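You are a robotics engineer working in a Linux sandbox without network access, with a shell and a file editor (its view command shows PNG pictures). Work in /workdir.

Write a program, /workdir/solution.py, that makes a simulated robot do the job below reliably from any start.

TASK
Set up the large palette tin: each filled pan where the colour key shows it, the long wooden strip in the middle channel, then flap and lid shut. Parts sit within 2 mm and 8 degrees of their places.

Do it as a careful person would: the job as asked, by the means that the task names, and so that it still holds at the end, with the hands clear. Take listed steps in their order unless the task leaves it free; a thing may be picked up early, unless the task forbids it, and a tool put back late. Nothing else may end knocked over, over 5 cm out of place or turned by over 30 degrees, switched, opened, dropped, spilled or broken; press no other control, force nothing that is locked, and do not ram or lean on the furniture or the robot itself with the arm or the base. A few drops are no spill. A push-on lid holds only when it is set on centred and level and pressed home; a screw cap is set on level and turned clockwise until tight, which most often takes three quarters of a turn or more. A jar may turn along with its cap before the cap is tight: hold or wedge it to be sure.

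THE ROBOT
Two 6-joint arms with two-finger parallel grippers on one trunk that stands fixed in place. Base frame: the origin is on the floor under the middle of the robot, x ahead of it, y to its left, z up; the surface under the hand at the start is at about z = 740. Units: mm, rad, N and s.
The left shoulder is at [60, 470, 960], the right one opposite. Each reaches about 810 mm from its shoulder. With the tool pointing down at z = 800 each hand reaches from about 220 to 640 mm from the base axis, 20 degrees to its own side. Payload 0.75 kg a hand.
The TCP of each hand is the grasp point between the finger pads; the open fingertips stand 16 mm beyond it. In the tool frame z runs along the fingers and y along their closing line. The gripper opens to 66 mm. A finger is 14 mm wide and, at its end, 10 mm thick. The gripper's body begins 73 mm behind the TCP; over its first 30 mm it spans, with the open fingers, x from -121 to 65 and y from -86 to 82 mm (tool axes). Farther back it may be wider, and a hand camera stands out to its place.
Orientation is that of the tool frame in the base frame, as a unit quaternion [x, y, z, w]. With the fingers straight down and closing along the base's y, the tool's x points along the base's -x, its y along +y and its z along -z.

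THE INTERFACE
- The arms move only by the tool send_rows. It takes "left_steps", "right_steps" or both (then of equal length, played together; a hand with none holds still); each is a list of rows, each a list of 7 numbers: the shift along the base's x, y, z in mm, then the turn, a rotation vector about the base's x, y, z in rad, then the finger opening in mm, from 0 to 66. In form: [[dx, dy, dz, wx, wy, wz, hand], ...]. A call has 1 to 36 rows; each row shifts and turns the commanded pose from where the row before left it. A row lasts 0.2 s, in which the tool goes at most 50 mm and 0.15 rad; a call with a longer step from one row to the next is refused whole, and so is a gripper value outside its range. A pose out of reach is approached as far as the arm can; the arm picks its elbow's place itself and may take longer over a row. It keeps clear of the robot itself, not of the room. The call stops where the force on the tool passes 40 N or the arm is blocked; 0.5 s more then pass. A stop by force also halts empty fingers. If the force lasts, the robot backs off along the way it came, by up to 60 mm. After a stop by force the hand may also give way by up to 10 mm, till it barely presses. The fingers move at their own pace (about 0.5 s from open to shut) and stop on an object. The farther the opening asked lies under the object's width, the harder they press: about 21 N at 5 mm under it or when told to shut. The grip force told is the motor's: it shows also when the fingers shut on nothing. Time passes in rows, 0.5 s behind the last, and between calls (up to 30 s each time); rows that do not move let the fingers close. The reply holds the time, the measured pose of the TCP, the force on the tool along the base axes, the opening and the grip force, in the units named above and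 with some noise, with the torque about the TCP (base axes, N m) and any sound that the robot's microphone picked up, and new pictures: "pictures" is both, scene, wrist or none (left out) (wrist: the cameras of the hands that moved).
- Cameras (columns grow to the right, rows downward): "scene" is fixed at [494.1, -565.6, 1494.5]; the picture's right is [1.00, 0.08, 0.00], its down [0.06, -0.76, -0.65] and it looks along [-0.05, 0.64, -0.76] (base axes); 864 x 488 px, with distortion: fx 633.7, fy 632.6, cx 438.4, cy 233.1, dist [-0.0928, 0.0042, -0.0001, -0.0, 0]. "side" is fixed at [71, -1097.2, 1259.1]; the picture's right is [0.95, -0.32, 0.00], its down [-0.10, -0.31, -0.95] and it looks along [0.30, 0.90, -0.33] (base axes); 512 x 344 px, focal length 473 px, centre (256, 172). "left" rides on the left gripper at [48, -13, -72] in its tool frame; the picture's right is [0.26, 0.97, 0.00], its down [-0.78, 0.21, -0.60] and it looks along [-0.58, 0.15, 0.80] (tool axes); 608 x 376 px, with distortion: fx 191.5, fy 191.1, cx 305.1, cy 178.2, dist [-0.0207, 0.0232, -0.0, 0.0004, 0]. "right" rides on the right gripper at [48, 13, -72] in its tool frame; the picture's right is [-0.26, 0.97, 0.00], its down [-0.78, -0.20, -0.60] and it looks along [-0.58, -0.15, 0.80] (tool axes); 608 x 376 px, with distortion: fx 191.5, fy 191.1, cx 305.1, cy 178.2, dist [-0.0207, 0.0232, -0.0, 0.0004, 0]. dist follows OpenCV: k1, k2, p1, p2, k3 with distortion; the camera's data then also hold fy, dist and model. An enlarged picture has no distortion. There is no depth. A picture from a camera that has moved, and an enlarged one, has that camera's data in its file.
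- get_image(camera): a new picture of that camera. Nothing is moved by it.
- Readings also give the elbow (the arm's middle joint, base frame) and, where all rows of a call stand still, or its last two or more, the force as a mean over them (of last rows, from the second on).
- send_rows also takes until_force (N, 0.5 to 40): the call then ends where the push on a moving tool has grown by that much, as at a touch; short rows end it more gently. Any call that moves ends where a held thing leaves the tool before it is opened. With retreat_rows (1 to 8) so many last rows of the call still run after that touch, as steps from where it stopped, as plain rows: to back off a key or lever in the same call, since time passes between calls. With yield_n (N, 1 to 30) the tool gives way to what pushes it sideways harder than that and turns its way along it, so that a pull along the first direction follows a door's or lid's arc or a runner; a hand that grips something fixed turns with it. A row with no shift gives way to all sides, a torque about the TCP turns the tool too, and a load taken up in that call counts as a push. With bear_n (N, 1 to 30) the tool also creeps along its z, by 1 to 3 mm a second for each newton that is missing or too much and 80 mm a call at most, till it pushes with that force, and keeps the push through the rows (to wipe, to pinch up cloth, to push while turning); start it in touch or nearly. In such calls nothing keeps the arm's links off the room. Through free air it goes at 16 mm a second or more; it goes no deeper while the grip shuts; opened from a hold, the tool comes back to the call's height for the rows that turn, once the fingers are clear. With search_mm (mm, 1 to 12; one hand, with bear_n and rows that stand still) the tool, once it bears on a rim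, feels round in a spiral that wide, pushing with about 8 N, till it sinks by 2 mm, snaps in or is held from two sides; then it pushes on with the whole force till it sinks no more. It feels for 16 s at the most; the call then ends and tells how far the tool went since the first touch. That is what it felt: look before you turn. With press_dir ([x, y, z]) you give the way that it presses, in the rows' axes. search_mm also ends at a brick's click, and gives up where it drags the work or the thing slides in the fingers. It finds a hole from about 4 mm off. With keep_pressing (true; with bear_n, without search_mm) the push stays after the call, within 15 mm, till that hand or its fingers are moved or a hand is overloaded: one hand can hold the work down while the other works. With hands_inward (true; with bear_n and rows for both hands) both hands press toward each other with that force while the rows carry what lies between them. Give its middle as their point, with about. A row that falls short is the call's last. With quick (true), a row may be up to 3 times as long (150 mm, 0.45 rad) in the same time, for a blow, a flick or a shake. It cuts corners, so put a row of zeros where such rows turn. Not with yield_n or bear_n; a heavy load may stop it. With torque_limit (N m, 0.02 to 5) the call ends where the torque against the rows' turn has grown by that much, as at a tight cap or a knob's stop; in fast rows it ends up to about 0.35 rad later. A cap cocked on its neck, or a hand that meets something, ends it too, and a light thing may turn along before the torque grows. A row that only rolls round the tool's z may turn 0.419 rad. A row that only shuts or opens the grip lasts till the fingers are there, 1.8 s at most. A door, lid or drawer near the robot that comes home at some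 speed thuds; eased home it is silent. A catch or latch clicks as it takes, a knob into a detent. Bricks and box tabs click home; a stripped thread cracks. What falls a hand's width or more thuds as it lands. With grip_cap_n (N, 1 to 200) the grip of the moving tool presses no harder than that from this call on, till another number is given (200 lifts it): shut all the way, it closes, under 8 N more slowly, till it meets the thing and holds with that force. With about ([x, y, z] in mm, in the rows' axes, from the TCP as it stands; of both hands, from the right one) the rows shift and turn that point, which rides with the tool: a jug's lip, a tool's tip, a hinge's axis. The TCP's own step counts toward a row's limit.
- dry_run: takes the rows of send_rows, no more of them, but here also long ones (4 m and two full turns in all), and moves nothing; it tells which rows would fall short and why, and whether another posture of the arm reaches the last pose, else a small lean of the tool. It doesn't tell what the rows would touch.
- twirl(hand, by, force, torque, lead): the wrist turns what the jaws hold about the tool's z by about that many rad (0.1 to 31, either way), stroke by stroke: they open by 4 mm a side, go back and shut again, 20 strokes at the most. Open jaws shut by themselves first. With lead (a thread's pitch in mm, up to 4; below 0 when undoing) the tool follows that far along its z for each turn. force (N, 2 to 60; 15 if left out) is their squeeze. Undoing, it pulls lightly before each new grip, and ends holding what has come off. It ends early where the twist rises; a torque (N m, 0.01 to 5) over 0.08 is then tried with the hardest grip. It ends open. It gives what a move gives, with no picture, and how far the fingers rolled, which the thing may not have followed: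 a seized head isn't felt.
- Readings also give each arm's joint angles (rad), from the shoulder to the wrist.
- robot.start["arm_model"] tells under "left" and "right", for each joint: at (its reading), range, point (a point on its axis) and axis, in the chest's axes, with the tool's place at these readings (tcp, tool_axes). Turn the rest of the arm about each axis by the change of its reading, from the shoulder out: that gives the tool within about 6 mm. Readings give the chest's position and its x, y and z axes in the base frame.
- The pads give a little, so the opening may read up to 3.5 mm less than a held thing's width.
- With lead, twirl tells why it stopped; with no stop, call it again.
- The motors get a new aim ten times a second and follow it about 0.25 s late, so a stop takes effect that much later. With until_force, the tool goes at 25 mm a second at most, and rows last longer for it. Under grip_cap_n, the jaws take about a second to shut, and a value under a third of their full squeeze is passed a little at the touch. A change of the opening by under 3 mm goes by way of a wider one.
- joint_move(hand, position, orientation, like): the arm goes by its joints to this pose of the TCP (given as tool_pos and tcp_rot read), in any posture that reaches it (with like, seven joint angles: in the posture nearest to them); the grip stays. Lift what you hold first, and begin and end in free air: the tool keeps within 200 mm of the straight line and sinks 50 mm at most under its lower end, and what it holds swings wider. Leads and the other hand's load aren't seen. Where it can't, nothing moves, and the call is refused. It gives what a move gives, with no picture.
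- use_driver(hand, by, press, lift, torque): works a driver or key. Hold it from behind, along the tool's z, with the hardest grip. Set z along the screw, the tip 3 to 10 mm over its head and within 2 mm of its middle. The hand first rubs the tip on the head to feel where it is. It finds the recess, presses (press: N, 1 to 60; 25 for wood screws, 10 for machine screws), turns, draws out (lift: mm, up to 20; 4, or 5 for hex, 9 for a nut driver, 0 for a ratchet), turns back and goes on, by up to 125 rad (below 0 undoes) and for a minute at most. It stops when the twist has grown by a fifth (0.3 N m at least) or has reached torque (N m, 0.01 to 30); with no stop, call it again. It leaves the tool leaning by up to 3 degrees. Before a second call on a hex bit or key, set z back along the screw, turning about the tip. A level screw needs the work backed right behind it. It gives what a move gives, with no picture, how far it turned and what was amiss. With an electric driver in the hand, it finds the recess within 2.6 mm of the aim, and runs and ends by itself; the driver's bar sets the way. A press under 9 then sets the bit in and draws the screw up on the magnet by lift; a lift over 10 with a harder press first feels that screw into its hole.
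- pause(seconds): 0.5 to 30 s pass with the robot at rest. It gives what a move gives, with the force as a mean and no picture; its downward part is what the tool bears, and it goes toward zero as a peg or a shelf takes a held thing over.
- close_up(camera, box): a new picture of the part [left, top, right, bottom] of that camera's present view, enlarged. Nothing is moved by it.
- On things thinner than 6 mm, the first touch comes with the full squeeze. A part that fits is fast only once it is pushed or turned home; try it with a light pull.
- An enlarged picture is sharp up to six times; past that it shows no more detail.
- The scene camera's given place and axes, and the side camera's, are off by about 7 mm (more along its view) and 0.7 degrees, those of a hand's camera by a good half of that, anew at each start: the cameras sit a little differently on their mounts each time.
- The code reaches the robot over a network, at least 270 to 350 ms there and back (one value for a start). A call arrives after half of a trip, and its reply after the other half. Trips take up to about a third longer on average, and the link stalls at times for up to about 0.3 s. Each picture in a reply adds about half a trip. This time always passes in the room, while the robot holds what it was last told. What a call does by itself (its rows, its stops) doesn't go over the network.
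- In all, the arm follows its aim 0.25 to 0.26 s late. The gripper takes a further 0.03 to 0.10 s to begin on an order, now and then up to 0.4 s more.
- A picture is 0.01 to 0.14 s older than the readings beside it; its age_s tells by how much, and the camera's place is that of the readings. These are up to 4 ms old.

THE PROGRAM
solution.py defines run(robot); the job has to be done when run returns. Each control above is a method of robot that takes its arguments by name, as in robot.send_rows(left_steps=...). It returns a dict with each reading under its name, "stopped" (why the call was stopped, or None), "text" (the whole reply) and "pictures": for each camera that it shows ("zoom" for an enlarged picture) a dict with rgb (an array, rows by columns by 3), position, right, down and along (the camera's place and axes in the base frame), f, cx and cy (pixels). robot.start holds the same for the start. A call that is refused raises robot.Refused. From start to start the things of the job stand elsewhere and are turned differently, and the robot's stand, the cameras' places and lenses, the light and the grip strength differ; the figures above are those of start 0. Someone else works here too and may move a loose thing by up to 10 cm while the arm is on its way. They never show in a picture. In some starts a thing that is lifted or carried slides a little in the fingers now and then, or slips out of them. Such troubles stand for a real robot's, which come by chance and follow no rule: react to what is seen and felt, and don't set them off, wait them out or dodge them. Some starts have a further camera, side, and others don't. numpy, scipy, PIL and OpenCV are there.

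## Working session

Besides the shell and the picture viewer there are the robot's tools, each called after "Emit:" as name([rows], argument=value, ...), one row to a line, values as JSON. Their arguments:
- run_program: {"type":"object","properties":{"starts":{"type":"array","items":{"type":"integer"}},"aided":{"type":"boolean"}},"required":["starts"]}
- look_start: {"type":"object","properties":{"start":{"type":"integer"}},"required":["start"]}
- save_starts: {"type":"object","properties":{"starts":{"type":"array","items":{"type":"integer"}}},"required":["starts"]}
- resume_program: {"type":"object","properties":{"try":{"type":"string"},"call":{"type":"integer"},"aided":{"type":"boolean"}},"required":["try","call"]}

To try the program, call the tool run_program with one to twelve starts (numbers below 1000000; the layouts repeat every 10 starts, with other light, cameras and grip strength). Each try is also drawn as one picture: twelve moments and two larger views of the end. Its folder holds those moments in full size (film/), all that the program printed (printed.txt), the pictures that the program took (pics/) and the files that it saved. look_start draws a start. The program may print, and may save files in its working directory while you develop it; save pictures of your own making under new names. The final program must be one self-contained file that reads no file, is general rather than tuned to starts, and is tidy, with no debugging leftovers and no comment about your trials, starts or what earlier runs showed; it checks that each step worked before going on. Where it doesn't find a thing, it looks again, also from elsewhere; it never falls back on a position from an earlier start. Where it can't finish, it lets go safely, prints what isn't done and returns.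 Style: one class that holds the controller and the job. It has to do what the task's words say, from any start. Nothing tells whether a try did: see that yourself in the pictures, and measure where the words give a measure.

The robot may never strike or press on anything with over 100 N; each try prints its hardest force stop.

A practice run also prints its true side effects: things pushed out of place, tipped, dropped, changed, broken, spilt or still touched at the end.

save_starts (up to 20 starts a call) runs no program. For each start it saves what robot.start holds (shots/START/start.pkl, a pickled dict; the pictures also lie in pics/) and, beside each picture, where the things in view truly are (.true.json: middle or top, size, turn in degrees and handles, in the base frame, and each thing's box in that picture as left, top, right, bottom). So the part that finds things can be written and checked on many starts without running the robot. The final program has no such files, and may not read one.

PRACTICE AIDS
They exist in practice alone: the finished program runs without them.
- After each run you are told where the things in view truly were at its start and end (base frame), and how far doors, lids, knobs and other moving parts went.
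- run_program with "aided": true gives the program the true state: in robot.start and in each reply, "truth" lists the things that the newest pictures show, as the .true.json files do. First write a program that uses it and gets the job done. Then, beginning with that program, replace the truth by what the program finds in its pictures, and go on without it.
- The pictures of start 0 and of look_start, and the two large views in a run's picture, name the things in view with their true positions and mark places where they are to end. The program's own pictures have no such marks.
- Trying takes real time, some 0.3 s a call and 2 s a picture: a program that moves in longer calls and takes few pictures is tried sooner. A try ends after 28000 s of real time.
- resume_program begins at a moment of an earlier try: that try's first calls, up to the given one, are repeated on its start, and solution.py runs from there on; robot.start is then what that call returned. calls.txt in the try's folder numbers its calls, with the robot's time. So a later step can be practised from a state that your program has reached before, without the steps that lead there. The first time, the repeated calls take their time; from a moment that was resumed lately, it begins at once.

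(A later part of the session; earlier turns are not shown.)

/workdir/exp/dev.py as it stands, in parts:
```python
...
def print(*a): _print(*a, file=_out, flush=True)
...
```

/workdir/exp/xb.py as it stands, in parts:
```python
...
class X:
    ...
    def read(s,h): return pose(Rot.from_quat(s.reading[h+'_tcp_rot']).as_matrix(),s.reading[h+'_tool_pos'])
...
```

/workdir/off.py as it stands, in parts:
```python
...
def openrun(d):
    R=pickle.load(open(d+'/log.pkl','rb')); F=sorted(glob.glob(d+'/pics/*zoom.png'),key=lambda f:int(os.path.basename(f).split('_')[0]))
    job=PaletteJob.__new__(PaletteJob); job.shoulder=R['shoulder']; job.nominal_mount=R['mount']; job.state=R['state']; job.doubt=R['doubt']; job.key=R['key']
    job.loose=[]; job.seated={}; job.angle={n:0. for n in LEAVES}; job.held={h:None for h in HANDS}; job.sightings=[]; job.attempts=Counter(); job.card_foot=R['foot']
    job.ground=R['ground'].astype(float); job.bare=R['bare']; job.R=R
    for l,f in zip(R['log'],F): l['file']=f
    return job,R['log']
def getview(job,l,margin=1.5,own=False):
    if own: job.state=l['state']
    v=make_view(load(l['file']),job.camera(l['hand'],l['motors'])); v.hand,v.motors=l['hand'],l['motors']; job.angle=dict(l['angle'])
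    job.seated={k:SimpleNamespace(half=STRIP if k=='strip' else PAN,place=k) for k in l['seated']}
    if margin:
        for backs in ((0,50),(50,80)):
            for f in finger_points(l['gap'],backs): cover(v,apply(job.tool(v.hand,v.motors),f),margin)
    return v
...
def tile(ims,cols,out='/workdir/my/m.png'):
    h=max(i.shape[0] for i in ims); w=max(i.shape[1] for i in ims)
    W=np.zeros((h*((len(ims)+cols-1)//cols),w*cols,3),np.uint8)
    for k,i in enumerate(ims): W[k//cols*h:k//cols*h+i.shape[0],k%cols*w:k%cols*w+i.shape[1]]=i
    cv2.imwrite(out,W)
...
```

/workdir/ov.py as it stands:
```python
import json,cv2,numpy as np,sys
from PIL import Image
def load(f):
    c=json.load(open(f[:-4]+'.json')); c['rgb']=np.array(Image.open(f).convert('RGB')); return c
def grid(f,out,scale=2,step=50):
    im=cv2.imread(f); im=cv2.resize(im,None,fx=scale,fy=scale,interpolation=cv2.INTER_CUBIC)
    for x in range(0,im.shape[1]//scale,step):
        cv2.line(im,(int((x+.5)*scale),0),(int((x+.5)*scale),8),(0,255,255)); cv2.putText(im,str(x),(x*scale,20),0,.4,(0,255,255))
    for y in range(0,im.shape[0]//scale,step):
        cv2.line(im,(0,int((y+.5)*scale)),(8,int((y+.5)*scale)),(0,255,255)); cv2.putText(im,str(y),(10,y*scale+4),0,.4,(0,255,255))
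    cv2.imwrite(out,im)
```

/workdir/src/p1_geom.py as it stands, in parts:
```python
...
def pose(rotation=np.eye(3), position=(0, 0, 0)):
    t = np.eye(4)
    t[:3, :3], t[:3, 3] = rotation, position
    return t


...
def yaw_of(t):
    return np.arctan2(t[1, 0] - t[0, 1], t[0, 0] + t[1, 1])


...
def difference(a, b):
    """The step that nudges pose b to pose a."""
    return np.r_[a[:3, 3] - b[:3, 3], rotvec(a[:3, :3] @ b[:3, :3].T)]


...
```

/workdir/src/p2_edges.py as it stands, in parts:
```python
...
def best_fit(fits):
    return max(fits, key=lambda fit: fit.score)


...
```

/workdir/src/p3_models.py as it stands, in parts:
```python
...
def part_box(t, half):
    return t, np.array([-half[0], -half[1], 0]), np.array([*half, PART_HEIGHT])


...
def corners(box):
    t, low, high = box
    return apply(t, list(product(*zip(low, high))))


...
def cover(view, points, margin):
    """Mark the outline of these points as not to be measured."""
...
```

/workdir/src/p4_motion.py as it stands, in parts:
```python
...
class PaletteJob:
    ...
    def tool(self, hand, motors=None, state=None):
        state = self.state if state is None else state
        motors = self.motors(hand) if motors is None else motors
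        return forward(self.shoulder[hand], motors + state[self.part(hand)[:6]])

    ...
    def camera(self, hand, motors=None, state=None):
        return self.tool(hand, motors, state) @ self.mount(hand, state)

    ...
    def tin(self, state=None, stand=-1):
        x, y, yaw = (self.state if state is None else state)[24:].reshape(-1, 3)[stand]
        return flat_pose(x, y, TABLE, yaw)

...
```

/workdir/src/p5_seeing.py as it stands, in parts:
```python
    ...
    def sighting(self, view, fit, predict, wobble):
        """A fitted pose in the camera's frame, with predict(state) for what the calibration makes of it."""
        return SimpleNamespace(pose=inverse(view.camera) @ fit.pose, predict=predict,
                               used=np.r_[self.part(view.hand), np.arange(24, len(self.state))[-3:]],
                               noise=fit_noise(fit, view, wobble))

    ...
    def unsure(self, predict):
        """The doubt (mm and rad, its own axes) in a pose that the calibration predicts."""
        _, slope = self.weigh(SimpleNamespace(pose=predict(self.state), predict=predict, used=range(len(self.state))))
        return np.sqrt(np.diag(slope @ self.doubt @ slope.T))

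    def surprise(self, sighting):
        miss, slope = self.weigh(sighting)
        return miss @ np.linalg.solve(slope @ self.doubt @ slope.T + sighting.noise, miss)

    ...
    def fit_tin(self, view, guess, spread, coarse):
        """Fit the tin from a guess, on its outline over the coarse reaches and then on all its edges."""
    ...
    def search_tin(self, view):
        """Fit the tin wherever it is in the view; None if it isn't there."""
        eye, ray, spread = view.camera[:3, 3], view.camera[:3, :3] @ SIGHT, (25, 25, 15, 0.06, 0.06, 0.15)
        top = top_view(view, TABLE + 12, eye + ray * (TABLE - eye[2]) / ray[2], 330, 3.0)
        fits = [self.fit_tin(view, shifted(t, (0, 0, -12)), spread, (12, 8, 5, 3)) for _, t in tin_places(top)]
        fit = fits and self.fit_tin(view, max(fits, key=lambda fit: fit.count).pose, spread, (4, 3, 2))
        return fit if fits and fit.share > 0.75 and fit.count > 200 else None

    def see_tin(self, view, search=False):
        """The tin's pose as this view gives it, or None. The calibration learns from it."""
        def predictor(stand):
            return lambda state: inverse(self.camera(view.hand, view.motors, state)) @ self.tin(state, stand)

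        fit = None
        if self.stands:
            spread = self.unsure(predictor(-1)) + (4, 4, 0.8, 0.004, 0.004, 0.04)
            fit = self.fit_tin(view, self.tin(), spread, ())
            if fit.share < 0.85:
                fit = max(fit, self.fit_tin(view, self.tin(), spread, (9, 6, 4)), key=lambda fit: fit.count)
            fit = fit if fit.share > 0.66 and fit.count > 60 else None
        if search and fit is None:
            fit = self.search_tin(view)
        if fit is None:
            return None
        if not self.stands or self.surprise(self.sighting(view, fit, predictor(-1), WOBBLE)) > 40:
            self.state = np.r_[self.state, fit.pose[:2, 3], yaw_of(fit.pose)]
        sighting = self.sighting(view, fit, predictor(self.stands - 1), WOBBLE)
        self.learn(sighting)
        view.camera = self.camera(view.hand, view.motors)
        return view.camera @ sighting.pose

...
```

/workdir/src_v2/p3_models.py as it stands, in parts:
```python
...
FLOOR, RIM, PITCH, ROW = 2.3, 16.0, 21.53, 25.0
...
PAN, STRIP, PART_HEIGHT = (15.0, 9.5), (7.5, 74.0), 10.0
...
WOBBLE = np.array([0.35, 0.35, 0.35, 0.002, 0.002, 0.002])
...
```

```bash
cd /workdir; cat src/p6_*.py src/p7_*.py
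```

```text
    # ---- Planning ---------------------------------------------------------------------------------

    def seat(self, place):
        """The pose of a part in its place."""
        return self.tin() @ SEATS[place]

    def strain(self, hand, t, gap, boxes, margin):
        """How awkward it is for a hand to come down to a pose from above; infinite if it can't."""
        q = self.motors_for(hand, t)
        if not (in_range(q) and self.reachable(hand, shifted(t, (0, 0, CROSSING - t[2, 3])))
                and self.room_clear(t, gap, LOW_BODY)
                and all(self.things_clear(shifted(t, (0, 0, z)), gap, boxes, margin) for z in (0, 14, 30))):
            return np.inf
        return awkwardness(q) + 3 * (not self.room_clear(t, gap))

    def release_height(self, load, at, boxes):
        """How near to its seat a part can be brought before the fingers would meet the tin or what is in it."""
        t = at @ inverse(load.hold)
        return next((z for z in np.arange(1.5, 14, 0.6)
                     if self.things_clear(shifted(t, (0, 0, z)), load.width + 5, boxes, 0.8)), 14.0)

    def picks(self, thing, at, final, boxes):
        """The ways in which either hand can lift a part from a pose, the plainest first."""
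        above = (at, np.array([-thing.half[0], -thing.half[1], 8]), np.array([*thing.half, 45]))
        if separation([above], boxes) < -1.5:
            return
        for way, hand, source in product(grips(thing.half, final), HANDS, both_ways(at)):
            name = (thing.place, hand, way.width, way.lean)
            for gap, margin, extra in ((way.width + 12, 2, 0), (way.width + 6, 0.8, 1.5)):
                cost = self.strain(hand, source @ inverse(way.hold), gap, boxes, margin)
                if cost < np.inf:
                    yield SimpleNamespace(hand=hand, way=way, source=source, gap=gap, name=name,
                                          cost=way.cost + cost + extra + self.attempts[name])
                    break

    def best_move(self, picks, target, boxes, seating):
        """The plainest of these picks that can put the part down at the target, or None."""
        best, (opening, margin) = None, (5, 0.5) if seating else (12, 4)
        for pick in picks:
            if best is not None and pick.way.cost + 0.25 * seating > best.cost:
                break
            for end in both_ways(target):
                t = end @ inverse(pick.way.hold)
                if not self.reachable(pick.hand, t):
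                    continue
                drop = self.release_height(pick.way, end, boxes) if seating else 0
                cost = pick.cost + drop / 6 + self.strain(pick.hand, shifted(t, (0, 0, drop)),
                                                          pick.way.width + opening, boxes, margin)
                tin_in_view = abs(apply(inverse(self.tin()) @ t, (35, 0, 0))[1]) < 83
                cost += 1.2 * (seating and not tin_in_view)
                if cost < (np.inf if best is None else best.cost):
                    best = SimpleNamespace(**{**vars(pick), "cost": cost}, target=end, seating=seating,
                                           action=self.transfer)
        return best

    def seating_move(self, thing, at=None):
        """How a part can go straight into its place, from where it lies or from a pose, with the flap open."""
        angle, self.angle["flap"] = self.angle["flap"], 0.0
        boxes = self.obstacles(without=thing)
        self.angle["flap"] = angle
        picks = self.picks(thing, thing.pose if at is None else at, True, boxes)
        return self.best_move(picks, self.seat(thing.place), boxes, True)

    def room_round(self, points):
        """How far the bare table reaches round these points."""
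        room = GROUND_CELL * cv2.distanceTransform(self.bare.astype(np.uint8), cv2.DIST_L2, 3)
        return sample(room, (np.atleast_2d(points)[None, :, :2] - GROUND[0, 0, :2]) / GROUND_CELL)[0]

    def free_spots(self, thing):
        """Poses on the bare table, clear of the open tin and the other parts, that a part may be left at."""
        tin, points = self.tin(), GROUND[::4, ::4].reshape(-1, 3)
        boxes = [part_box(other.pose, other.half) for other in self.loose if other is not thing]
        boxes.append((tin, np.array([-150, -90, 0]), np.array([160, 90, PART_HEIGHT])))
        room = self.room_round(points)
        reach = np.max([np.linalg.norm(points - shoulder, axis=1) for shoulder in self.shoulder.values()], axis=0)
        detour = np.linalg.norm(points - tin[:3, 3], axis=1) + np.linalg.norm(points - thing.pose[:3, 3], axis=1)
        for index in np.argsort(reach + 0.3 * detour - 2 * np.minimum(room, 36)):
            for yaw in np.radians((0, 90, 45, 135, 22, 68, 112, 158)) if room[index] > 20 else ():
                t = flat_pose(*points[index], yaw_of(tin) + yaw)
                if (separation([part_box(t, thing.half)], boxes) > 14
                        and self.room_round(apply(t, RIMS[thing.half])).min() > 11):
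                    yield t

    def relay_move(self, thing):
        """How a part can be moved to a spot from where it can go into its place, or else nearer to one."""
        boxes = self.obstacles(without=thing)
        picks, moves = list(islice(self.picks(thing, thing.pose, False, boxes), 30)), []
        for index, spot in enumerate(islice(self.free_spots(thing), 500) if picks else ()):
            move = self.best_move(picks, spot, boxes, False)
            if move is not None:
                onward = self.seating_move(thing, spot)
                move.cost += 20 + index / 100 if onward is None else onward.cost
                moves.append(move)
                if sum(move.cost < 20 for move in moves) >= 8 or len(moves) > 40:
                    break
        return min(moves, key=lambda move: move.cost, default=None)

    def touch(self, point, shift, turn, boxes):
        """The plainest way to set shut fingertips on a point and to shift and turn it, or None."""
        best, motion = None, pose(rz(turn), point + shift) @ pose(position=-point)
        for lean, heading, hand in product((0, 0.12, -0.12, 0.25, -0.25, 0.4, 0.55, 0.7, 0.8), range(16), HANDS):
            if best is not None and 4 * lean ** 2 > best.cost:
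                break
            axes, name = tool_axes(yaw_of(self.tin()) + heading * np.pi / 8, lean), (hand, heading, lean)
            first = pose(axes, point - axes @ (FINGERTIP + (np.sign(lean) * PAD_HALF_WIDTH, 0, 0)))
            cost = 4 * lean ** 2 + 0.2 * self.attempts[name] + self.strain(hand, first, 0, boxes, 0.5)
            if cost < (np.inf if best is None else best.cost) and self.strain(hand, motion @ first, 0, boxes, -4) < 9:
                best = SimpleNamespace(hand=hand, first=first, last=motion @ first, cost=cost, name=name,
                                       action=self.drag)
        return best

    def dragging(self, thing, shift, turn=0.0):
        """How a part can be drawn along under the fingertips."""
        point = apply(thing.pose, (0, 0, PART_HEIGHT))
        point[2] = (point[2] + corners(part_box(thing.pose, thing.half))[:, 2].max()) / 2
        return self.touch(point, shift, turn, self.obstacles(without=thing))

    def homing_move(self, thing, within=8):
        """How a part that lies in the tin this near to its place can be drawn off the ribs into it."""
        off = self.off_seat(thing)
        if not self.in_tin(thing.pose) or np.hypot(*off[:2, 3]) > within:
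            return None
        way = self.tin()[:3, :3] @ np.r_[off[:2, 2] * thing.half - off[:2, 3], 0]
        return self.dragging(thing, unit(way) * min(np.linalg.norm(way) + 4, 24), -1.3 * yaw_of(off))

    def freeing_move(self, thing):
        """How a part that no hand can pick up can be drawn to where one can."""
        if not on_table(thing.pose):
            return self.homing_move(thing, np.inf)
        boxes, options = self.obstacles(without=thing), []
        if next(self.picks(thing, thing.pose, False, boxes), None) is not None:
            return None
        least = min(3, separation([part_box(thing.pose, thing.half)], boxes))
        for length, angle in product((30, 45, 65, 90), np.arange(16) * np.pi / 8):
            way = rz(angle)[:, 0]
            swept = [part_box(shifted(thing.pose, u * length * way), thing.half) for u in np.linspace(0.2, 1, 5)]
            if separation(swept, boxes) >= least and self.room_round(swept[-1][0][:3, 3] + 10 * way)[0] > 8:
                costs = [pick.cost for pick in islice(self.picks(thing, swept[-1][0], False, boxes), 4)]
                options += [(min(costs) + length / 30, length * way)] if costs else []
        moves = (self.dragging(thing, shift) for _, shift in sorted(options, key=lambda option: option[0]))
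        return next(filter(None, moves), None)

    # ---- Picking up and putting down --------------------------------------------------------------

    def lower(self, hand, end, height, tolerance):
        """Lower the fingertips to a pose from a hover this high over it. Returns whether the way was free."""
        return (self.settle(hand, shifted(end, (0, 0, height)), FINGERTIP, (tolerance, 2.0))
                and self.sink(hand, FINGERTIP, self.too_high(hand, end)))

    def too_high(self, hand, end):
        return (apply(self.tool(hand), FINGERTIP) - apply(end, FINGERTIP))[2]

    def rise(self, hand, gap=None):
        """Go straight up, slowly at first; once the fingers are clear they may open to a gap."""
        t = self.tool(hand)
        heights = np.r_[3, 7, 12, np.linspace(18, over(t)[2, 3] - t[2, 3], 3)]
        gaps = [self.gap[hand]] * 4 + [gap or self.gap[hand]] * 2
        return self.follow(hand, [self.motors_for(hand, shifted(t, (0, 0, z))) for z in heights], 2, gaps)

    def refit(self, hand, thing, at):
        """The pose of a part that should lie near a pose, from a close picture; None if it isn't there."""
        view = self.view_of(hand, square(shifted(at, (0, 0, 6)), thing.half[0] + 14, thing.half[1] + 14))
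        tilt, boxes = 0.004 if on_table(at) else 0.02, self.obstacles(without=thing)
        fit = best_fit(fit_part([view], thing.half, at @ pose(position=(x, y, 0)), (6, 6, 0.1, tilt, tilt, 0.15),
                                (4, 2.5, 1.2), boxes) for x, y in product((0, -4, 4), repeat=2))
        fit = fit_part([view], thing.half, fit.pose, (2, 2, 0.3, tilt, tilt, 0.05), (1.2, 0.6, 0.4), boxes)
        colour = pan_tint(view, fit.pose) if thing.half == PAN else None
        if fit.share < 0.45 or fit.count < 30 or (colour is not None and not same_tint(colour, thing.tint)):
            return None
        return fit.pose

    def holding(self, hand):
        return abs(self.reading[hand + "_finger_gap"] - (self.held[hand].width - 1.5)) < 3.5

    def pick(self, thing, move):
        """Lift a part. Returns whether the hand holds it."""
        hand, hold = move.hand, move.way.hold
        self.gap[hand] = move.gap
        source = self.refit(hand, thing, move.source) if self.travel(hand, over(move.source @ inverse(hold))) else None
        if source is None:
            return False
        thing.pose, t = source, source @ inverse(hold)
        if self.strain(hand, t, move.gap, self.obstacles(without=thing), -1.5) == np.inf:
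            return False
        free = self.lower(hand, t, 13, (move.gap - move.way.width) / 7)
        if free and 1 < self.too_high(hand, t) < 3:
            free = self.sink(hand, FINGERTIP, self.too_high(hand, t))
        if not free or self.too_high(hand, t) > 1.8:
            self.rise(hand)
            return False
        thing.hold, thing.width = inverse(self.tool(hand)) @ source, move.way.width
        thing.hold[1, 3] = hold[1, 3]
        self.set_gap(hand, move.way.width - 7)
        self.held[hand] = thing
        self.forget(thing)
        return self.rise(hand) and self.holding(hand)

    def forget(self, thing):
        self.loose = [other for other in self.loose if other is not thing]
        self.seated.pop(thing.place, None)

    def check_hold(self, hand):
        """Measure how the hand holds its part, which may have slid or tipped between the pads."""
        thing, tool = self.held[hand], self.tool(hand)
        top = tool @ thing.hold @ pose(position=(0, 0, PART_HEIGHT))
        view = self.view_of(hand, square(top, thing.half[0] + 8, thing.half[1] + 8), margin=0)
        pivot, along = pose(position=FINGERTIP), np.abs(thing.hold[0, :3]).round()
        spread = np.r_[(1, 1, 2) + 2 * along, 0.08 + 0.12 * along[1], 0.08 + 0.12 * along[0], 0.04]
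        tip = 0.2 if thing.half == PAN else 0.06
        fit = best_fit(fit_part([view], thing.half, tool @ pivot @ pose(ry(pitch), (x, 0, 0)) @ inverse(pivot)
                                @ thing.hold, spread, (2.5, 1.5, 0.8, 0.4))
                       for pitch, x in product((0, tip, -tip), (0, 3, -3)))
        if fit.share > 0.5:
            thing.hold = inverse(tool) @ fit.pose

    def tin_near(self, hand, place):
        """The tin's pose, from a close picture round a place in it; None if it doesn't show there."""
        thing = self.held[hand]
        view = self.view_of(hand, square(shifted(self.seat(place), (0, 0, 12)), 65, 55 + 0.6 * thing.half[1]))
        cover(view, corners(part_box(self.tool(hand) @ thing.hold, thing.half)), 1.5)
        return self.see_tin(view)

    def let_go(self, hand, opening):
        """Open the fingers by so much more than the part's width, and go up."""
        thing, self.held[hand] = self.held[hand], None
        thing.pose = self.tool(hand) @ thing.hold
        self.set_gap(hand, thing.width + opening)
        self.rise(hand, 50)

    def put_down(self, hand, spot):
        """Leave the held part on the table, if it can be brought there."""
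        thing = self.held[hand]
        if self.travel(hand, over(spot @ inverse(thing.hold))) and self.holding(hand):
            self.check_hold(hand)
            if self.lower(hand, shifted(spot, (0, 0, 1)) @ inverse(thing.hold), 8, 3) and self.holding(hand):
                self.let_go(hand, 10)

    def put_aside(self, hand):
        """Leave the held part wherever there is room, or note where it has left the hand."""
        thing, boxes = self.held[hand], self.obstacles()
        spots = (end for spot in self.free_spots(thing) for end in both_ways(spot)
                 if self.strain(hand, end @ inverse(thing.hold), thing.width + 10, boxes, 3) < 4)
        for spot in islice(spots, 0, 60, 15) if self.holding(hand) else ():
            self.put_down(hand, spot)
            if self.held[hand] is None or not self.holding(hand):
                break
        if self.held[hand] is not None:
            if self.holding(hand):
                raise RuntimeError(f"the {hand} hand found no room to put a part down")
            thing.pose, self.held[hand] = self.tool(hand) @ thing.hold, None

    def put_in(self, hand, local):
        """Let the held part down at a pose in the tin's frame, once pictures show that it hovers right over it."""
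        def aim(height):
            return shifted(tin @ local, (0, 0, height)) @ inverse(thing.hold)

        def miss():
            return np.abs(apply(self.tool(hand) @ thing.hold, ends) - apply(tin @ local, ends))[:, :2].max()

        thing, tin, blind = self.held[hand], self.tin(), False
        ends, tolerance = [(0, s * thing.half[1], 0) for s in (-1, 1)], 1.2 if thing.half == PAN else 0.7
        for attempt in range(9):
            close = attempt > 0 and miss() < 7
            there = (self.settle(hand, aim(14), apply(thing.hold, ends), (0.7 * tolerance, 2.0)) if close
                     else self.travel(hand, aim(24)))
            if not (there and self.holding(hand)):
                return
            seen = self.tin_near(hand, thing.place)
            if seen is None and not blind:
                close, point = False, self.seat(thing.place)[:3, 3]
                blind = self.look_from(hand, point, 150, yaw_of(self.tool(hand) @ pose(ry(np.pi))), 0.3)
                seen = self.tin_near(hand, thing.place)
                if seen is None:
                    self.find_tin(hand)
                    seen, blind = self.tin(), False
            tin = tin if seen is None else seen
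            self.check_hold(hand)
            if close and miss() < tolerance * (0.9 + attempt / 10):
                drop = self.release_height(thing, tin @ local, moved(tin, self.tin_boxes()))
                if self.sink(hand, apply(thing.hold, (0, 0, 0)), self.too_high(hand, aim(drop))) and self.holding(hand):
                    self.let_go(hand, 5 if drop > 3 else 8)
                return

    def transfer(self, thing, move):
        """Pick a part up and put it where the move says, or else aside."""
        local = inverse(self.tin()) @ move.target
        if self.pick(thing, move):
            if move.seating:
                self.put_in(move.hand, local)
            else:
                self.put_down(move.hand, move.target)
        if self.held[move.hand] is not None:
            self.put_aside(move.hand)

    def press(self, touch):
        """Press shut fingertips down and draw them along, as a touch says."""
        hand, first, last = touch.hand, shifted(touch.first, -PRESS * UP), shifted(touch.last, -PRESS * UP)
        self.gap[hand] = 0
        if self.travel(hand, over(first)):
            if self.lower(hand, first, 10, 2):
                step = max(1.5, np.linalg.norm((last - first)[:3, 3]) / 12)
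                self.follow(hand, [self.motors_for(hand, t) for t in self.line(hand, first, last, step)], 2)
            self.rise(hand, 50)

    def drag(self, thing, move):
        """Draw a part along under the fingertips."""
        self.press(move)
        thing.pose = move.last @ inverse(move.first) @ thing.pose
```

```bash
cd /workdir; cat src/p8_*.py src/p9_*.py; cat exp/dev.py exp/y6.py; cat off.py
```

```text
    # ---- The flap and the lid ---------------------------------------------------------------------

    def leaf_plan(self, name, hand, steps):
        """A hand's way through these steps (leaf's angle, pose in the tin's frame, gap), with its cost.

        None if the arm can't follow them, or if the hand would touch anything but the leaf.
        """
        tin, other = self.tin(), "lid" if name == "flap" else "flap"
        fixed = moved(tin, (TIN_BODY, self.leaf_box(other))) + [part_box(t.pose, t.half) for t in self.loose]
        path = np.array([self.motors_for(hand, tin @ local) for _, local, _ in steps])
        if len(path) < 2 or not in_range(path) or np.abs(np.diff(path, axis=0)).max() > 0.7:
            return None
        for angle, local, gap in steps:
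            if not (self.room_clear(tin @ local, gap, LOW_BODY + 8) and self.things_clear(tin @ local, gap, fixed, 0.5)
                    and body_clear(local, [self.leaf_box(name, angle)])):
                return None
        low = not all(self.room_clear(tin @ local, gap) for _, local, gap in steps)
        return SimpleNamespace(hand=hand, steps=steps, cost=max(awkwardness(q) for q in path) + 1.5 * low)

    def best_leaf_plan(self, name, ways, steps_of):
        """The plainest plan among these ways to handle a leaf."""
        best = None
        for way in ways:
            way.name = (name, self.angle[name] == 0, way.side, way.radius)
            way.cost += self.attempts[way.name]
        for way in sorted(ways, key=lambda way: way.cost):
            if best is not None and way.cost >= best.cost:
                break
            steps = steps_of(way)
            for plan in filter(None, (self.leaf_plan(name, hand, steps) for hand in HANDS)):
                if best is None or plan.cost + way.cost < best.cost:
                    best, plan.cost, plan.way = plan, plan.cost + way.cost, way
        if best is None:
            raise RuntimeError(f"neither hand can swing the {name}")
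        return best

    def straddling(self, name, end, slack):
        """The plan to swing a leaf to an angle by its side edge, between fingers that have so much slack."""
        def steps_of(way):
            steps, depth = [], 26.0
            for angle in np.linspace(self.angle[name], end, round(abs(end - self.angle[name]) / 0.1) + 2):
                while depth > 5:
                    t, gap = straddle(name, way, angle, depth, slack)
                    gap += 0 if slack else 5
                    fingers = finger_boxes(t, gap)
                    if (gap <= OPEN and min(corners(box)[:, 2].min() for box in fingers[:2]) > 1
                            and separation(fingers, [TIN_BODY]) > 1.5):
                        steps.append((angle, t, gap))
                        break
                    depth -= 0.6 if depth < 12 else 2
            return steps

        ways = [SimpleNamespace(side=side, radius=radius, flip=flip, roll=roll,
                                axis=unit((np.tan(skew), -side * np.sin(lean), -np.cos(lean))),
                                cost=abs(radius - 70) / 40 + 2 * (1 - roll) + 2 * abs(skew) + 4 * abs(lean - 0.58))
                for side, radius, flip, roll, skew, lean in product(
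                    (1, -1), (70, 82, 56, 42), (1, -1), (1, 0.7), (0, 0.2, -0.2, 0.4, -0.4), (0.62, 0.52, 0.75))]
        return self.best_leaf_plan(name, ways, steps_of)

    def pinching(self):
        """The plan to raise the lid by its side wall, for it lies too low to get a finger under it."""
        def steps_of(way):
            return [(u * UPRIGHT, pinch(way, u * UPRIGHT, way.first + u * (way.last - way.first)), 16)
                    for u in np.linspace(0, 1, 18)]

        ways = [SimpleNamespace(side=side, radius=radius, heading=heading, first=first, last=last, lean=lean,
                                cost=abs(radius - 80) / 40 + 2 * abs(first - 0.1) + 2 * abs(last - 1.15) + 5 * lean)
                for side, radius, heading, first, last, lean in product(
                    (1, -1), (80, 62, 45), (0, np.pi), (0.1, 0.3, 0.5), (1.15, 0.95, 0.8), (0, 0.15, 0.3))]
        return self.best_leaf_plan("lid", ways, steps_of)

    def approach(self, plan, offset):
        """Take a hand to where its plan starts, but for an offset, and check the tin's place from there.

        Returns whether it got there and the tin still stands where the plan has it.
        """
        tin, (_, first, _) = self.tin(), plan.steps[0]
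        self.attempts[plan.way.name] += 1
        if not self.travel(plan.hand, shifted(tin @ first, offset)):
            return False
        view = self.view_of(plan.hand, square(self.tool(plan.hand) @ pose(position=FINGERTIP), 90, 110))
        self.see_tin(view)
        return np.linalg.norm((self.tin() @ first - tin @ first)[:3, 3]) < 8

    def play(self, plan, gaps):
        """Take the hand through a plan's steps, with or without their gaps."""
        path = [self.motors_for(plan.hand, self.tin() @ local) for _, local, _ in plan.steps]
        return self.follow(plan.hand, path, 3, [gap for _, _, gap in plan.steps] if gaps else ())

    def withdraw(self, hand):
        """Draw the fingers back off a standing leaf."""
        self.go(hand, self.tool(hand) @ pose(position=(0, 0, -45)), step=6)

    def raise_leaf(self, name):
        """Stand a leaf up, pinching it so lightly that it can turn between the pads. Returns the hand."""
        plan = self.pinching() if name == "lid" else self.straddling(name, UPRIGHT, 0)
        hand, (_, first, gap) = plan.hand, plan.steps[0]
        aside = self.tin()[:3, 1] * 9 * plan.way.side * (name == "flap")
        self.gap[hand] = gap
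        if not self.approach(plan, aside + 36 * UP):
            return hand
        entry = shifted(self.tin() @ first, aside)
        if self.lower(hand, entry, 12, 1.5) and self.too_high(hand, entry) < 3:
            if name == "flap":
                self.go(hand, self.tin() @ first, step=3)
            self.set_gap(hand, 0, grip_cap_n=2)
            self.play(plan, gaps=False)
            self.set_gap(hand, 22, grip_cap_n=200)
            self.angle[name] = UPRIGHT
            self.withdraw(hand)
        else:
            self.rise(hand)
        return hand

    def lower_leaf(self, name, end):
        """Ease a standing leaf to an angle between the open fingers. Returns the hand."""
        plan = self.straddling(name, end, 6)
        hand, first, last = plan.hand, plan.steps[0][1], plan.steps[-1][1]
        self.gap[hand] = 56
        if self.approach(plan, -58 * (self.tin() @ first)[:3, 2]) and self.go(hand, self.tin() @ first, step=8):
            self.play(plan, gaps=True)
            self.angle[name] = end
            if end == UPRIGHT:
                self.set_gap(hand, 40)
                self.withdraw(hand)
            else:
                self.go(hand, self.tin() @ shifted(last, (0, 14 * plan.way.side, -6 * (end > 0))), step=1.5)
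                self.rise(hand)
        return hand

    def see_leaf(self, hand, name):
        """Look along a leaf's hinge, and note where the tin is and at what angle the leaf stands."""
        leaf, tin = LEAVES[name], self.tin()
        point = apply(tin, (leaf.hinge[0], 0, 35))
        bearing = self.bearing(hand, point)
        heading = bearing + wrap(yaw_of(tin) + np.pi / 2 - bearing, np.pi)
        expected, self.angle[name] = self.angle[name], UPRIGHT
        if not self.look_from(hand, point, 290, heading, 0.35):
            raise RuntimeError(f"the {name} could not be looked at")
        view = self.view_of(hand, square(flat_pose(*point, yaw_of(tin)), 125, 105), margin=3)
        self.angle[name] = expected
        self.see_tin(view)
        self.angle[name] = leaf_angle(view, self.tin(), name)

    def set_leaf(self, name, goal):
        """Bring a leaf to lie open, to stand or to lie shut."""
        for _ in range(7):
            if abs(self.angle[name] - goal) < 0.22:
                return
            if self.angle[name] > 2.4:
                break
            hand = self.raise_leaf(name) if self.angle[name] == 0 else self.lower_leaf(name, goal)
            self.see_leaf(hand, name)
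        raise RuntimeError(f"the {name} could not be swung")

    def press_lid(self):
        """Press the shut lid home near its free edge."""
        point = apply(self.tin() @ swing("lid", np.pi), (LEAVES["lid"].high[0] - 20, 0, LEAVES["lid"].low[2]))
        touch = self.touch(point, np.zeros(3), 0.0, [])
        if touch is not None:
            self.press(touch)

    # ---- The job ----------------------------------------------------------------------------------

    def due(self):
        """The known parts whose turn it is: the pans, and the strip once they are all in."""
        pans_in = all(place in self.seated for place in self.key)
        return [thing for thing in self.loose if thing.place is not None and self.attempts[thing.place] < 14
                and (thing.half == PAN or pans_in)]

    def under_flap(self, thing):
        _, low, high = self.leaf_box("flap", 0)
        return on_table(thing.pose) and separation([part_box(thing.pose, thing.half)],
                                                   [(self.tin(), low * (1, 1, 0), high)]) < 6

    def next_move(self):
        """The next part to handle and its move, or None. What lies astray in the tin comes first."""
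        due = self.due()
        astray = [thing for thing in due if not on_table(thing.pose)]
        in_the_open = [thing for thing in due if not self.under_flap(thing)]
        for things, plan in ((astray, self.homing_move), (astray, self.seating_move), (astray, self.relay_move),
                             (astray, self.freeing_move), (due, self.seating_move), (due, self.relay_move),
                             (in_the_open, self.freeing_move)):
            moves = []
            for thing in things:
                move = plan(thing)
                if move is not None:
                    moves.append((thing, move))
                    if move.cost < 2.5:
                        break
            if moves:
                return min(moves, key=lambda pair: pair[1].cost)
        return None

    def carry_out(self, thing, move):
        """Make a move, and see where the part has come to lie."""
        self.attempts.update((thing.place, move.name))
        move.action(thing, move)
        self.follow_up(move.hand, thing)

    def follow_up(self, hand, thing):
        """Find a part where it should be, or else wherever it is."""
        self.forget(thing)
        if not self.locate(hand, thing, thing.pose[:3, 3]):
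            self.survey()
            self.search_on_tin(thing)

    def known(self, place):
        return place in self.seated or any(thing.place == place for thing in self.loose)

    def search_on_tin(self, thing):
        """Look for a missing part in the tin and on its leaves."""
        for x, y in product((0, -97, 105), (-40, 40)):
            point = apply(self.tin(), (x, y, 0))
            if self.known(thing.place) or self.locate(self.nearest(point), thing, point):
                return

    def search_everywhere(self):
        """Look farther out on the table, and on the tin, for the parts that are missing."""
        self.survey(lanes=(260, 90))
        for place in SEATS:
            half = STRIP if place == "strip" else PAN
            self.search_on_tin(SimpleNamespace(place=place, half=half, tint=self.key.get(place, 0)))

    def clear_under_flap(self):
        """Stand the flap up, move what lies under it out into the open, and lay it back."""
        if all(map(self.known, SEATS)) and not any(map(self.under_flap, self.loose)):
            return
        self.set_leaf("flap", UPRIGHT)
        for side in (-1, 1):
            point = apply(self.tin(), (-100, 40 * side, 0))
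            self.scan(self.nearest(point), point, yaw_of(self.tin()), 240)
        self.map_table()
        self.assign()
        for _ in range(12):
            covered = [thing for thing in self.loose if thing.place is not None and self.under_flap(thing)]
            moves = ((thing, plan(thing)) for plan in (self.relay_move, self.freeing_move) for thing in covered)
            choice = next((pair for pair in moves if pair[1] is not None), None)
            if choice is None:
                break
            self.carry_out(*choice)
        self.set_leaf("flap", 0.0)

    def all_sit(self):
        """Whether every part is in its place, by a fresh look at them all."""
        if len(self.seated) == len(SEATS):
            hand = self.nearest(self.tin()[:3, 3])
            views = self.two_views(hand, apply(self.tin(), (0, 0, 14)), 85)
            for thing in list(self.seated.values()):
                thing.pose = self.seat(thing.place)
                if not views or self.fit_seated(views, thing).share < 0.75:
                    self.follow_up(hand, thing)
        return len(self.seated) == len(SEATS)

    def fill(self):
        """Put the pans and then the strip into the tin."""
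        remedies = [self.clear_under_flap, self.search_everywhere] * 3
        while not self.all_sit():
            choice = self.next_move()
            if choice is not None:
                self.carry_out(*choice)
            elif remedies:
                remedies.pop(0)()
            else:
                raise RuntimeError("some parts could not be found or seated")

    def prepare(self):
        """Calibrate both arms, read the key and find the parts."""
        for hand in HANDS:
            self.anchor(hand, PARKED[hand])
        for hand in HANDS:
            self.calibrate(hand)
        self.read_key()
        self.survey()

    def shut(self):
        """Shut the flap and then the lid."""
        for name in LEAVES:
            self.set_leaf(name, np.pi)
        self.press_lid()

    def work(self):
        self.prepare()
        self.fill()
        self.shut()
        for hand in HANDS:
            self.park(hand)


import pickle, time as _time, traceback
np.set_printoptions(precision=1, suppress=True, linewidth=170)
LOG = []
_out = open('dev.txt', 'w')
_print = print
def print(*a): _print(*a, file=_out, flush=True)
_fit_pose = fit_pose


class Spy:
    def __init__(s, robot): s.now = None; s.r = robot; s.start = robot.start; s.Refused = robot.Refused; s.n = 0; s.truth = {}; s.last = None; s.take(robot.start)
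    def take(s, r):
        if r.get('truth'): s.now = r['truth']
    def __getattr__(s, k):
        f = getattr(s.r, k)
        def g(**a):
            s.n += 1; r = f(**a); s.take(r); s.last = r
            if r.get('stopped') or 'out of reach' in r['text']: print('  !! call', s.n, k, r.get('stopped'), r['text'][:300].replace('\n', ' | '))
            snd = [l for l in r['text'].split('\n') if 'sound' in l.lower() or 'heard' in l.lower()]
            if snd: print('  ~ call', s.n, snd)
            return r
        return g


class Dev(PaletteJob):
    def __init__(s, robot):
        super().__init__(Spy(robot))
    def say(s, *a): print(f"[{s.reading['time']:.0f}s #{s.robot.n}]", *a)
    def view_of(s, hand, points, margin=1.5):
        v = super().view_of(hand, points, margin); v.n = s.robot.n
        LOG.append(dict(n=v.n, hand=hand, motors=v.motors, state=s.state.copy(), gap=s.reading[hand + '_finger_gap'], angle=dict(s.angle),
                        seated=list(s.seated), held=s.held[hand] and dict(vars(s.held[hand])), truth=getattr(s.robot, 'now', None), points=np.array(points)))
        return v
    def dump(s):
        pickle.dump(dict(log=LOG, state=s.state, doubt=s.doubt, mount=s.nominal_mount, shoulder=s.shoulder, key=s.key, ground=s.ground.astype(np.float16), bare=s.bare,
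                         loose=[vars(t) for t in s.loose], foot=s.card_foot), open('log.pkl', 'wb'))


def run(robot):
    job = DEV(robot)
    try: job.experiment()
    except Exception: print(traceback.format_exc()[-1500:]); _print('EXC')
    finally: job.dump()


class DEV(Dev):
    def tr(s):
        return [t for t in (s.robot.now or [])]
    def pick(s, thing, move):
        t = move.source @ inverse(move.way.hold)
        s.say('PICK', thing.place, thing.pose[:2, 3], move.hand, 'w', move.way.width, 'lean %.0f' % (np.degrees(np.arccos(-t[2, 2]))), 'gap', move.gap, 'c %.1f' % move.cost, 'seat' if move.seating else move.target[:2, 3])
        s.way = move.way
        ok = super().pick(thing, move)
        if not ok: s.say('  pick failed', s.reading[move.hand + '_finger_gap'])
        return ok
    def refit(s, hand, thing, at):
        r = super().refit(hand, thing, at)
        if r is None: s.say('  refit None')
        elif np.abs(difference(r, at)[:3]).max() > 3: s.say('  refit', difference(r, at)[:3])
        return r
    def check_hold(s, hand):
        ok = super().check_hold(hand); d = inverse(s.way.hold) @ s.held[hand].hold
        s.say('  hold', ok, d[:3, 3], rotvec(d) * 57.3, s.reading[hand + '_finger_gap']); return ok
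    def tin_near(s, hand, at):
        r = super().tin_near(hand, at); s.near = r
        if r is None: s.say('  tin not seen')
        return r
    def let_go(s, hand, opening):
        th = s.held[hand]
        if opening < 10:
            d = inverse(s.seat(th.place, s.near)) @ s.tool(hand) @ th.hold; d = min(both_ways(d), key=lambda t: -t[0, 0])
            s.say('  release', d[:3, 3], rotvec(d) * 57.3)
        super().let_go(hand, opening)
    def sitting(s, hand, thing):
        d = super().sitting(hand, thing)
        s.say('  sits', None if d is None else (d[:3, 3], rotvec(d) * 57.3)); return d
    def drag(s, start, shift, boxes):
        s.say('  DRAG', shift); return super().drag(start, shift, boxes)
    def survey(s, *a):
        super().survey(*a); s.say('SURVEY', len(s.loose), [t.place for t in s.loose])
    def play(s, plan, gaps=True):
        s.say('LEAF', plan.hand, 'c %.1f' % plan.cost, {k: np.round(v, 2).tolist() for k, v in vars(plan.way).items()}, difference(s.tool(plan.hand), s.tin() @ plan.steps[0][1])[:3], s.reading[plan.hand + '_finger_gap'])
        r = super().play(plan, gaps); s.shot(); return r
    def shot(s):
        r = s.robot.close_up(camera='scene', box=[280, 110, 600, 360]); s.say('   ', [(t['name'][-4:], t.get('now'), t['centre']) for t in r.get('truth') or [] if 'tin' in t['name']])
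    def experiment(s):
        s.work(); s.shot()
# offline harness: rebuild views of a dev run
import pickle,glob,json,sys,os
src=''.join(open(f).read() for f in sorted(glob.glob('/workdir/src/p[1-9]_*.py')))
exec(src)
from ov import load
np.set_printoptions(precision=2,suppress=True,linewidth=170)
def openrun(d):
    R=pickle.load(open(d+'/log.pkl','rb')); F=sorted(glob.glob(d+'/pics/*zoom.png'),key=lambda f:int(os.path.basename(f).split('_')[0]))
    job=PaletteJob.__new__(PaletteJob); job.shoulder=R['shoulder']; job.nominal_mount=R['mount']; job.state=R['state']; job.doubt=R['doubt']; job.key=R['key']
    job.loose=[]; job.seated={}; job.angle={n:0. for n in LEAVES}; job.held={h:None for h in HANDS}; job.sightings=[]; job.attempts=Counter(); job.card_foot=R['foot']
    job.ground=R['ground'].astype(float); job.bare=R['bare']; job.R=R
    for l,f in zip(R['log'],F): l['file']=f
    return job,R['log']
def getview(job,l,margin=1.5,own=False):
    if own: job.state=l['state']
    v=make_view(load(l['file']),job.camera(l['hand'],l['motors'])); v.hand,v.motors=l['hand'],l['motors']; job.angle=dict(l['angle'])
    job.seated={k:SimpleNamespace(half=STRIP if k=='strip' else PAN,place=k) for k in l['seated']}
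    if margin:
        for backs in ((0,50),(50,80)):
            for f in finger_points(l['gap'],backs): cover(v,apply(job.tool(v.hand,v.motors),f),margin)
    return v
def at_of(l,z=740):
    p=l['points']; c=p.mean(0); d=p[2]-p[0]
    return flat_pose(c[0],c[1],z,np.arctan2(d[1],d[0]))
def bgr(v,scale=1): return cv2.resize(v.rgb[...,::-1].astype(np.uint8),None,fx=scale,fy=scale,interpolation=cv2.INTER_CUBIC)
def dots(im,v,P,scale=1,col=(0,255,0),r=12):
    P=P[:,0] if P.ndim==3 else P
    for u in project(v,P):
        if abs(u).max()<3000: cv2.circle(im,tuple(int(round(x)) for x in ((u+.5)*scale-.5)*16),r,col,-1,cv2.LINE_AA,4)
    return im
def tile(ims,cols,out='/workdir/my/m.png'):
    h=max(i.shape[0] for i in ims); w=max(i.shape[1] for i in ims)
    W=np.zeros((h*((len(ims)+cols-1)//cols),w*cols,3),np.uint8)
    for k,i in enumerate(ims): W[k//cols*h:k//cols*h+i.shape[0],k%cols*w:k%cols*w+i.shape[1]]=i
    cv2.imwrite(out,W)
def truth(k):
    T={}
    for f in glob.glob(f'/workdir/shots/{k%10}/pics/*.true.json'):
        for t in json.load(open(f))['things']: T[(t['name'],tuple(t['centre']))]=t
    return list(T.values())
```

```bash
cd /workdir; cat t28.py; echo ------; cat t20.py; echo -----; cat t17.py; cat sc.py; ls runs; ls runs/021*/ | head
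```

```text
exec(open('off.py').read())
import glob,time
job,L=openrun(glob.glob('runs/021*')[0])
by={l['n']:l for l in L}; ns=sorted(by); rng=np.random.default_rng(0)
for n in (33,35,39,87,106,123,145,164,202,270,293,323,335):
    l=by[n]; v=getview(job,l,own=True)
    for p in [12]*(n>60)+[7]*(n>208): job.seated[p]=SimpleNamespace(half=PAN)
    if l['held']: th=SimpleNamespace(**l['held']); cover(v,corners(part_box(job.tool(v.hand,v.motors)@th.hold,th.half)),1.5)
    def ft(g):
        return max((job.fit_tin(v,g,(4,4,1,.006,.006,.04),c) for c in ((),(9,6,4))),key=lambda f:f.count)
    f0=ft(job.tin()); W=[]; ok=0
    for k in range(40):
        d=rng.uniform(-1,1,2)*(12 if k<10 else 40); g=job.tin()@flat_pose(*d,0,rng.normal()*.05*(k%2))
        f=ft(g)
        if np.abs(difference(f.pose,f0.pose)[:3]).max()>2: W.append((round(f.share,2),int(f.count),difference(f.pose,f0.pose)[:2].round().tolist()))
        else: ok+=1
    print(n,'%.2f/%d'%(f0.share,f0.count),ok,sorted([w for w in W if w[1]>50])[::-1][:3])
------
exec(open('t17.py').read())
for k in map(int,sys.argv[1:]):
    job=fake(k); rng=np.random.default_rng(k); pl=list(rng.permutation(14)); t00=time.time(); out=[]
    for t in job.loose:
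        if t.half==PAN: t.place=int(pl.pop())
    while job.loose:
        t0=time.time(); c=job.next_move()
        if c is None:
            job.angle['flap']=UPRIGHT; any_=False
            for t in list(job.loose):
                m=job.relay_move(t) if separation([part_box(t.pose,t.half)],[(job.tin(),np.array([-145,-79,0]),np.array([-49,79,17]))])<6 else None
                if m: t.pose=m.target; any_=True; out.append('FLAP '+show(m))
            job.angle['flap']=0.
            if not any_: out.append('STUCK '+str([t.pose[:2,3].tolist() for t in job.loose])); break
            continue
        t,m=c; out.append(('S ' if t.half==STRIP else '')+show(m))
        if m.seating: job.loose=[o for o in job.loose if o is not t]; job.seated[t.place]=t
        else: t.pose=m.target
        if len(out)>35: break
    print(k,f'{time.time()-t00:.0f}s',' | '.join(out).replace('lean',''),flush=True)
-----
exec(open('off.py').read())
import time
def fake(k):
    job,L=openrun('runs/015_start0'); T=truth(k); job.state=np.zeros(27)
    tin=[t for t in T if t['name']=='large palette tin'][0]; job.state[24:]=*tin['centre'][:2],np.radians(tin['yaw']+90)
    job.card_foot={3:660,8:634}.get(k,626); job.loose=[]
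    for t in T:
        if 'pan' in t['name'] or 'strip' in t['name']:
            job.loose.append(SimpleNamespace(pose=flat_pose(*t['centre'][:2],740,np.radians(t['yaw']+90)),half=PAN if 'pan' in t['name'] else STRIP,place='strip'))
    x,y=GROUND[...,0],GROUND[...,1]-tin['centre'][1]; job.bare=(x>215)&(x<job.card_foot)&(y<220)&(y>-215)
    return job
def show(m):
    if m is None: return 'None'
    t=m.source@inverse(m.way.hold); return f"{m.hand[0]} c{m.cost:.1f} lean{np.degrees(np.arccos(-t[2,2]))*np.sign(-t[2,0]):.0f} w{m.way.width:.0f}"+('' if m.seating else f' ->{m.target[:2,3].round()}')
if 0:
  for k in range(10):
    job=fake(k); rng=np.random.default_rng(k); pl=list(rng.permutation(14)); t0=time.time(); out=[]
    for t in job.loose:
        if t.half==PAN: t.place=int(pl.pop())
    todo=list(job.loose); n=0
    while True:
        ms=[(m.cost,i,m) for i,t in enumerate(job.loose) if t.half==PAN for m in [job.seating_move(t,t.pose)] if m]
        if not ms: break
        c,i,m=min(ms); t=job.loose.pop(i); job.seated[t.place]=1; out.append(show(m))
    print(k,'direct',out,f'{time.time()-t0:.1f}s')
    for t in list(job.loose):
        t0=time.time()
        if t.half==STRIP: print('   strip',show(job.seating_move(t,t.pose)))
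        m=job.relay_move(t); tag=''
        if m is None: job.angle['flap']=np.radians(98); m=job.relay_move(t); job.angle['flap']=0.; tag='FLAP'
        print('   ',t.pose[:2,3],t.place,tag,show(m),m and show(job.seating_move(t,m.target)),f'{time.time()-t0:.1f}s')
# montage of the scene-camera zooms of a run: python3 sc.py RUN first last [scale cols]
import glob,json,cv2,sys,numpy as np
d=glob.glob('/workdir/runs/'+sys.argv[1]+'*')[0]; a,b=int(sys.argv[2]),int(sys.argv[3]); sc=float(sys.argv[4]) if len(sys.argv)>4 else .4; c=int(sys.argv[5]) if len(sys.argv)>5 else 3
F=sorted(glob.glob(d+'/pics/*zoom.png'),key=lambda f:int(f.split('/')[-1].split('_')[0]))
S=[f for f in F if json.load(open(f[:-3]+'json'))['position'][2]>1400]; print(len(S))
ims=[cv2.resize(cv2.imread(f),None,fx=sc,fy=sc,interpolation=cv2.INTER_AREA) for f in S[a:b]]
h,w=ims[0].shape[:2]; W=np.zeros((h*((len(ims)+c-1)//c),w*c,3),np.uint8)
for k,i in enumerate(ims): W[k//c*h:k//c*h+h,k%c*w:k%c*w+w]=i
cv2.imwrite('/workdir/my/m.png',W)
002_start0
003_start0
004_start0
005_start0
006_start0
007_start0
008_start0
009_start0
010_start0
011_start0
012_start0
013_start0
014_start0
015_start0
015_start1
015_start2
015_start8
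016_start0
017_start0
018_start0
019_start0
020_start0
021_start0
calls.txt
dev.txt
film
film.png
log.pkl
pics
printed.txt
solution.py
```

```bash
cd /workdir; python3 - <<'E'
import re
p='src/p5_seeing.py'; s=open(p).read()
old=s[s.index("        fit = None\n        if self.stands:\n"):s.index("        sighting = self.sighting(view, fit, predictor(self.stands - 1), WOBBLE)")]
new='''        def elsewhere(fit):
            return not self.stands or self.surprise(self.sighting(view, fit, predictor(-1), WOBBLE)) > 40

        fit = None
        if self.stands:
            spread = self.unsure(predictor(-1)) + (4, 4, 0.8, 0.004, 0.004, 0.04)
            fit = self.fit_tin(view, self.tin(), spread, ())
            if fit.share < 0.8:
                shifts = product((0, -9, 9), (0, -11, 11, -PITCH, PITCH))
                fit = best_fit([fit] + [self.fit_tin(view, self.tin() @ pose(position=(x, y, 0)), spread, (6, 4))
                                        for x, y in shifts])
            if fit.count < 60 or fit.share < (0.76 if elsewhere(fit) else 0.62):
                fit = None
        if search and fit is None:
            fit = self.search_tin(view)
        if fit is None:
            return None
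        if elsewhere(fit):
            self.state = np.r_[self.state, fit.pose[:2, 3], yaw_of(fit.pose)]
'''
s=s.replace(old,new); open(p,'w').write(s)
E
cat > t29.py <<'E'
exec(open('off.py').read())
import glob,time,copy
job,L=openrun(glob.glob('runs/021*')[0])
by={l['n']:l for l in L}; ns=sorted(by); rng=np.random.default_rng(0)
job.learn=lambda s:None
for n in (33,39,87,106,123,145,164,202,270,293,323,335):
    l=by[n]; v=getview(job,l,own=True); st=job.state.copy(); job.doubt=np.diag(np.r_[np.tile([1e-3]*6+[.2]*3+[1e-3]*3,2),np.tile([.3,.3,.002],job.stands)]**2)
    for p in [12]*(n>60)+[7]*(n>208): job.seated[p]=SimpleNamespace(half=PAN)
    if l['held']: th=SimpleNamespace(**l['held']); cover(v,corners(part_box(job.tool(v.hand,v.motors)@th.hold,th.half)),1.5)
    cam=v.camera.copy(); t0=time.time(); ref=job.see_tin(v); dt=time.time()-t0
    if ref is None: print(n,'None'); continue
    st[-3:]=*ref[:2,3],yaw_of(ref)
    res=Counter(); t0=time.time()
    for k in range(24):
        job.state=st.copy(); job.state[-3:-1]+=rng.uniform(-1,1,2)*(12 if k<10 else 45); job.state[-1]+=rng.normal()*.05*(k%2); v.camera=cam
        r=job.see_tin(v)
        res[('near' if k<10 else 'far','none' if r is None else 'ok' if np.abs(difference(r,ref)[:3]).max()<2 else 'BAD')]+=1
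    print(n,'%.2fs %.2fs'%(dt,(time.time()-t0)/24),dict(res))
E
python3 t29.py
```

```text
33 0.02s 0.27s {('near', 'ok'): 10, ('far', 'none'): 10, ('far', 'ok'): 4}
39 0.02s 0.25s {('near', 'ok'): 10, ('far', 'BAD'): 2, ('far', 'none'): 10, ('far', 'ok'): 2}
87 0.28s 0.30s {('near', 'ok'): 10, ('far', 'none'): 12, ('far', 'ok'): 2}
106 0.03s 0.28s {('near', 'ok'): 9, ('near', 'none'): 1, ('far', 'ok'): 3, ('far', 'none'): 11}
123 0.31s 0.31s {('near', 'ok'): 2, ('near', 'none'): 8, ('far', 'none'): 14}
145 0.03s 0.48s {('near', 'ok'): 7, ('near', 'none'): 3, ('far', 'none'): 14}
164 0.58s 0.31s {('near', 'none'): 8, ('near', 'ok'): 2, ('far', 'none'): 14}
202 0.03s 0.36s {('near', 'ok'): 10, ('far', 'none'): 10, ('far', 'ok'): 4}
270 0.53s 0.30s {('near', 'none'): 8, ('near', 'ok'): 2, ('far', 'none'): 13, ('far', 'ok'): 1}
293 0.28s 0.29s {('near', 'none'): 7, ('near', 'ok'): 3, ('far', 'none'): 14}
323 0.02s 0.28s {('near', 'ok'): 10, ('far', 'none'): 13, ('far', 'ok'): 1}
335 0.02s 0.27s {('near', 'ok'): 10, ('far', 'none'): 12, ('far', 'ok'): 2}
```

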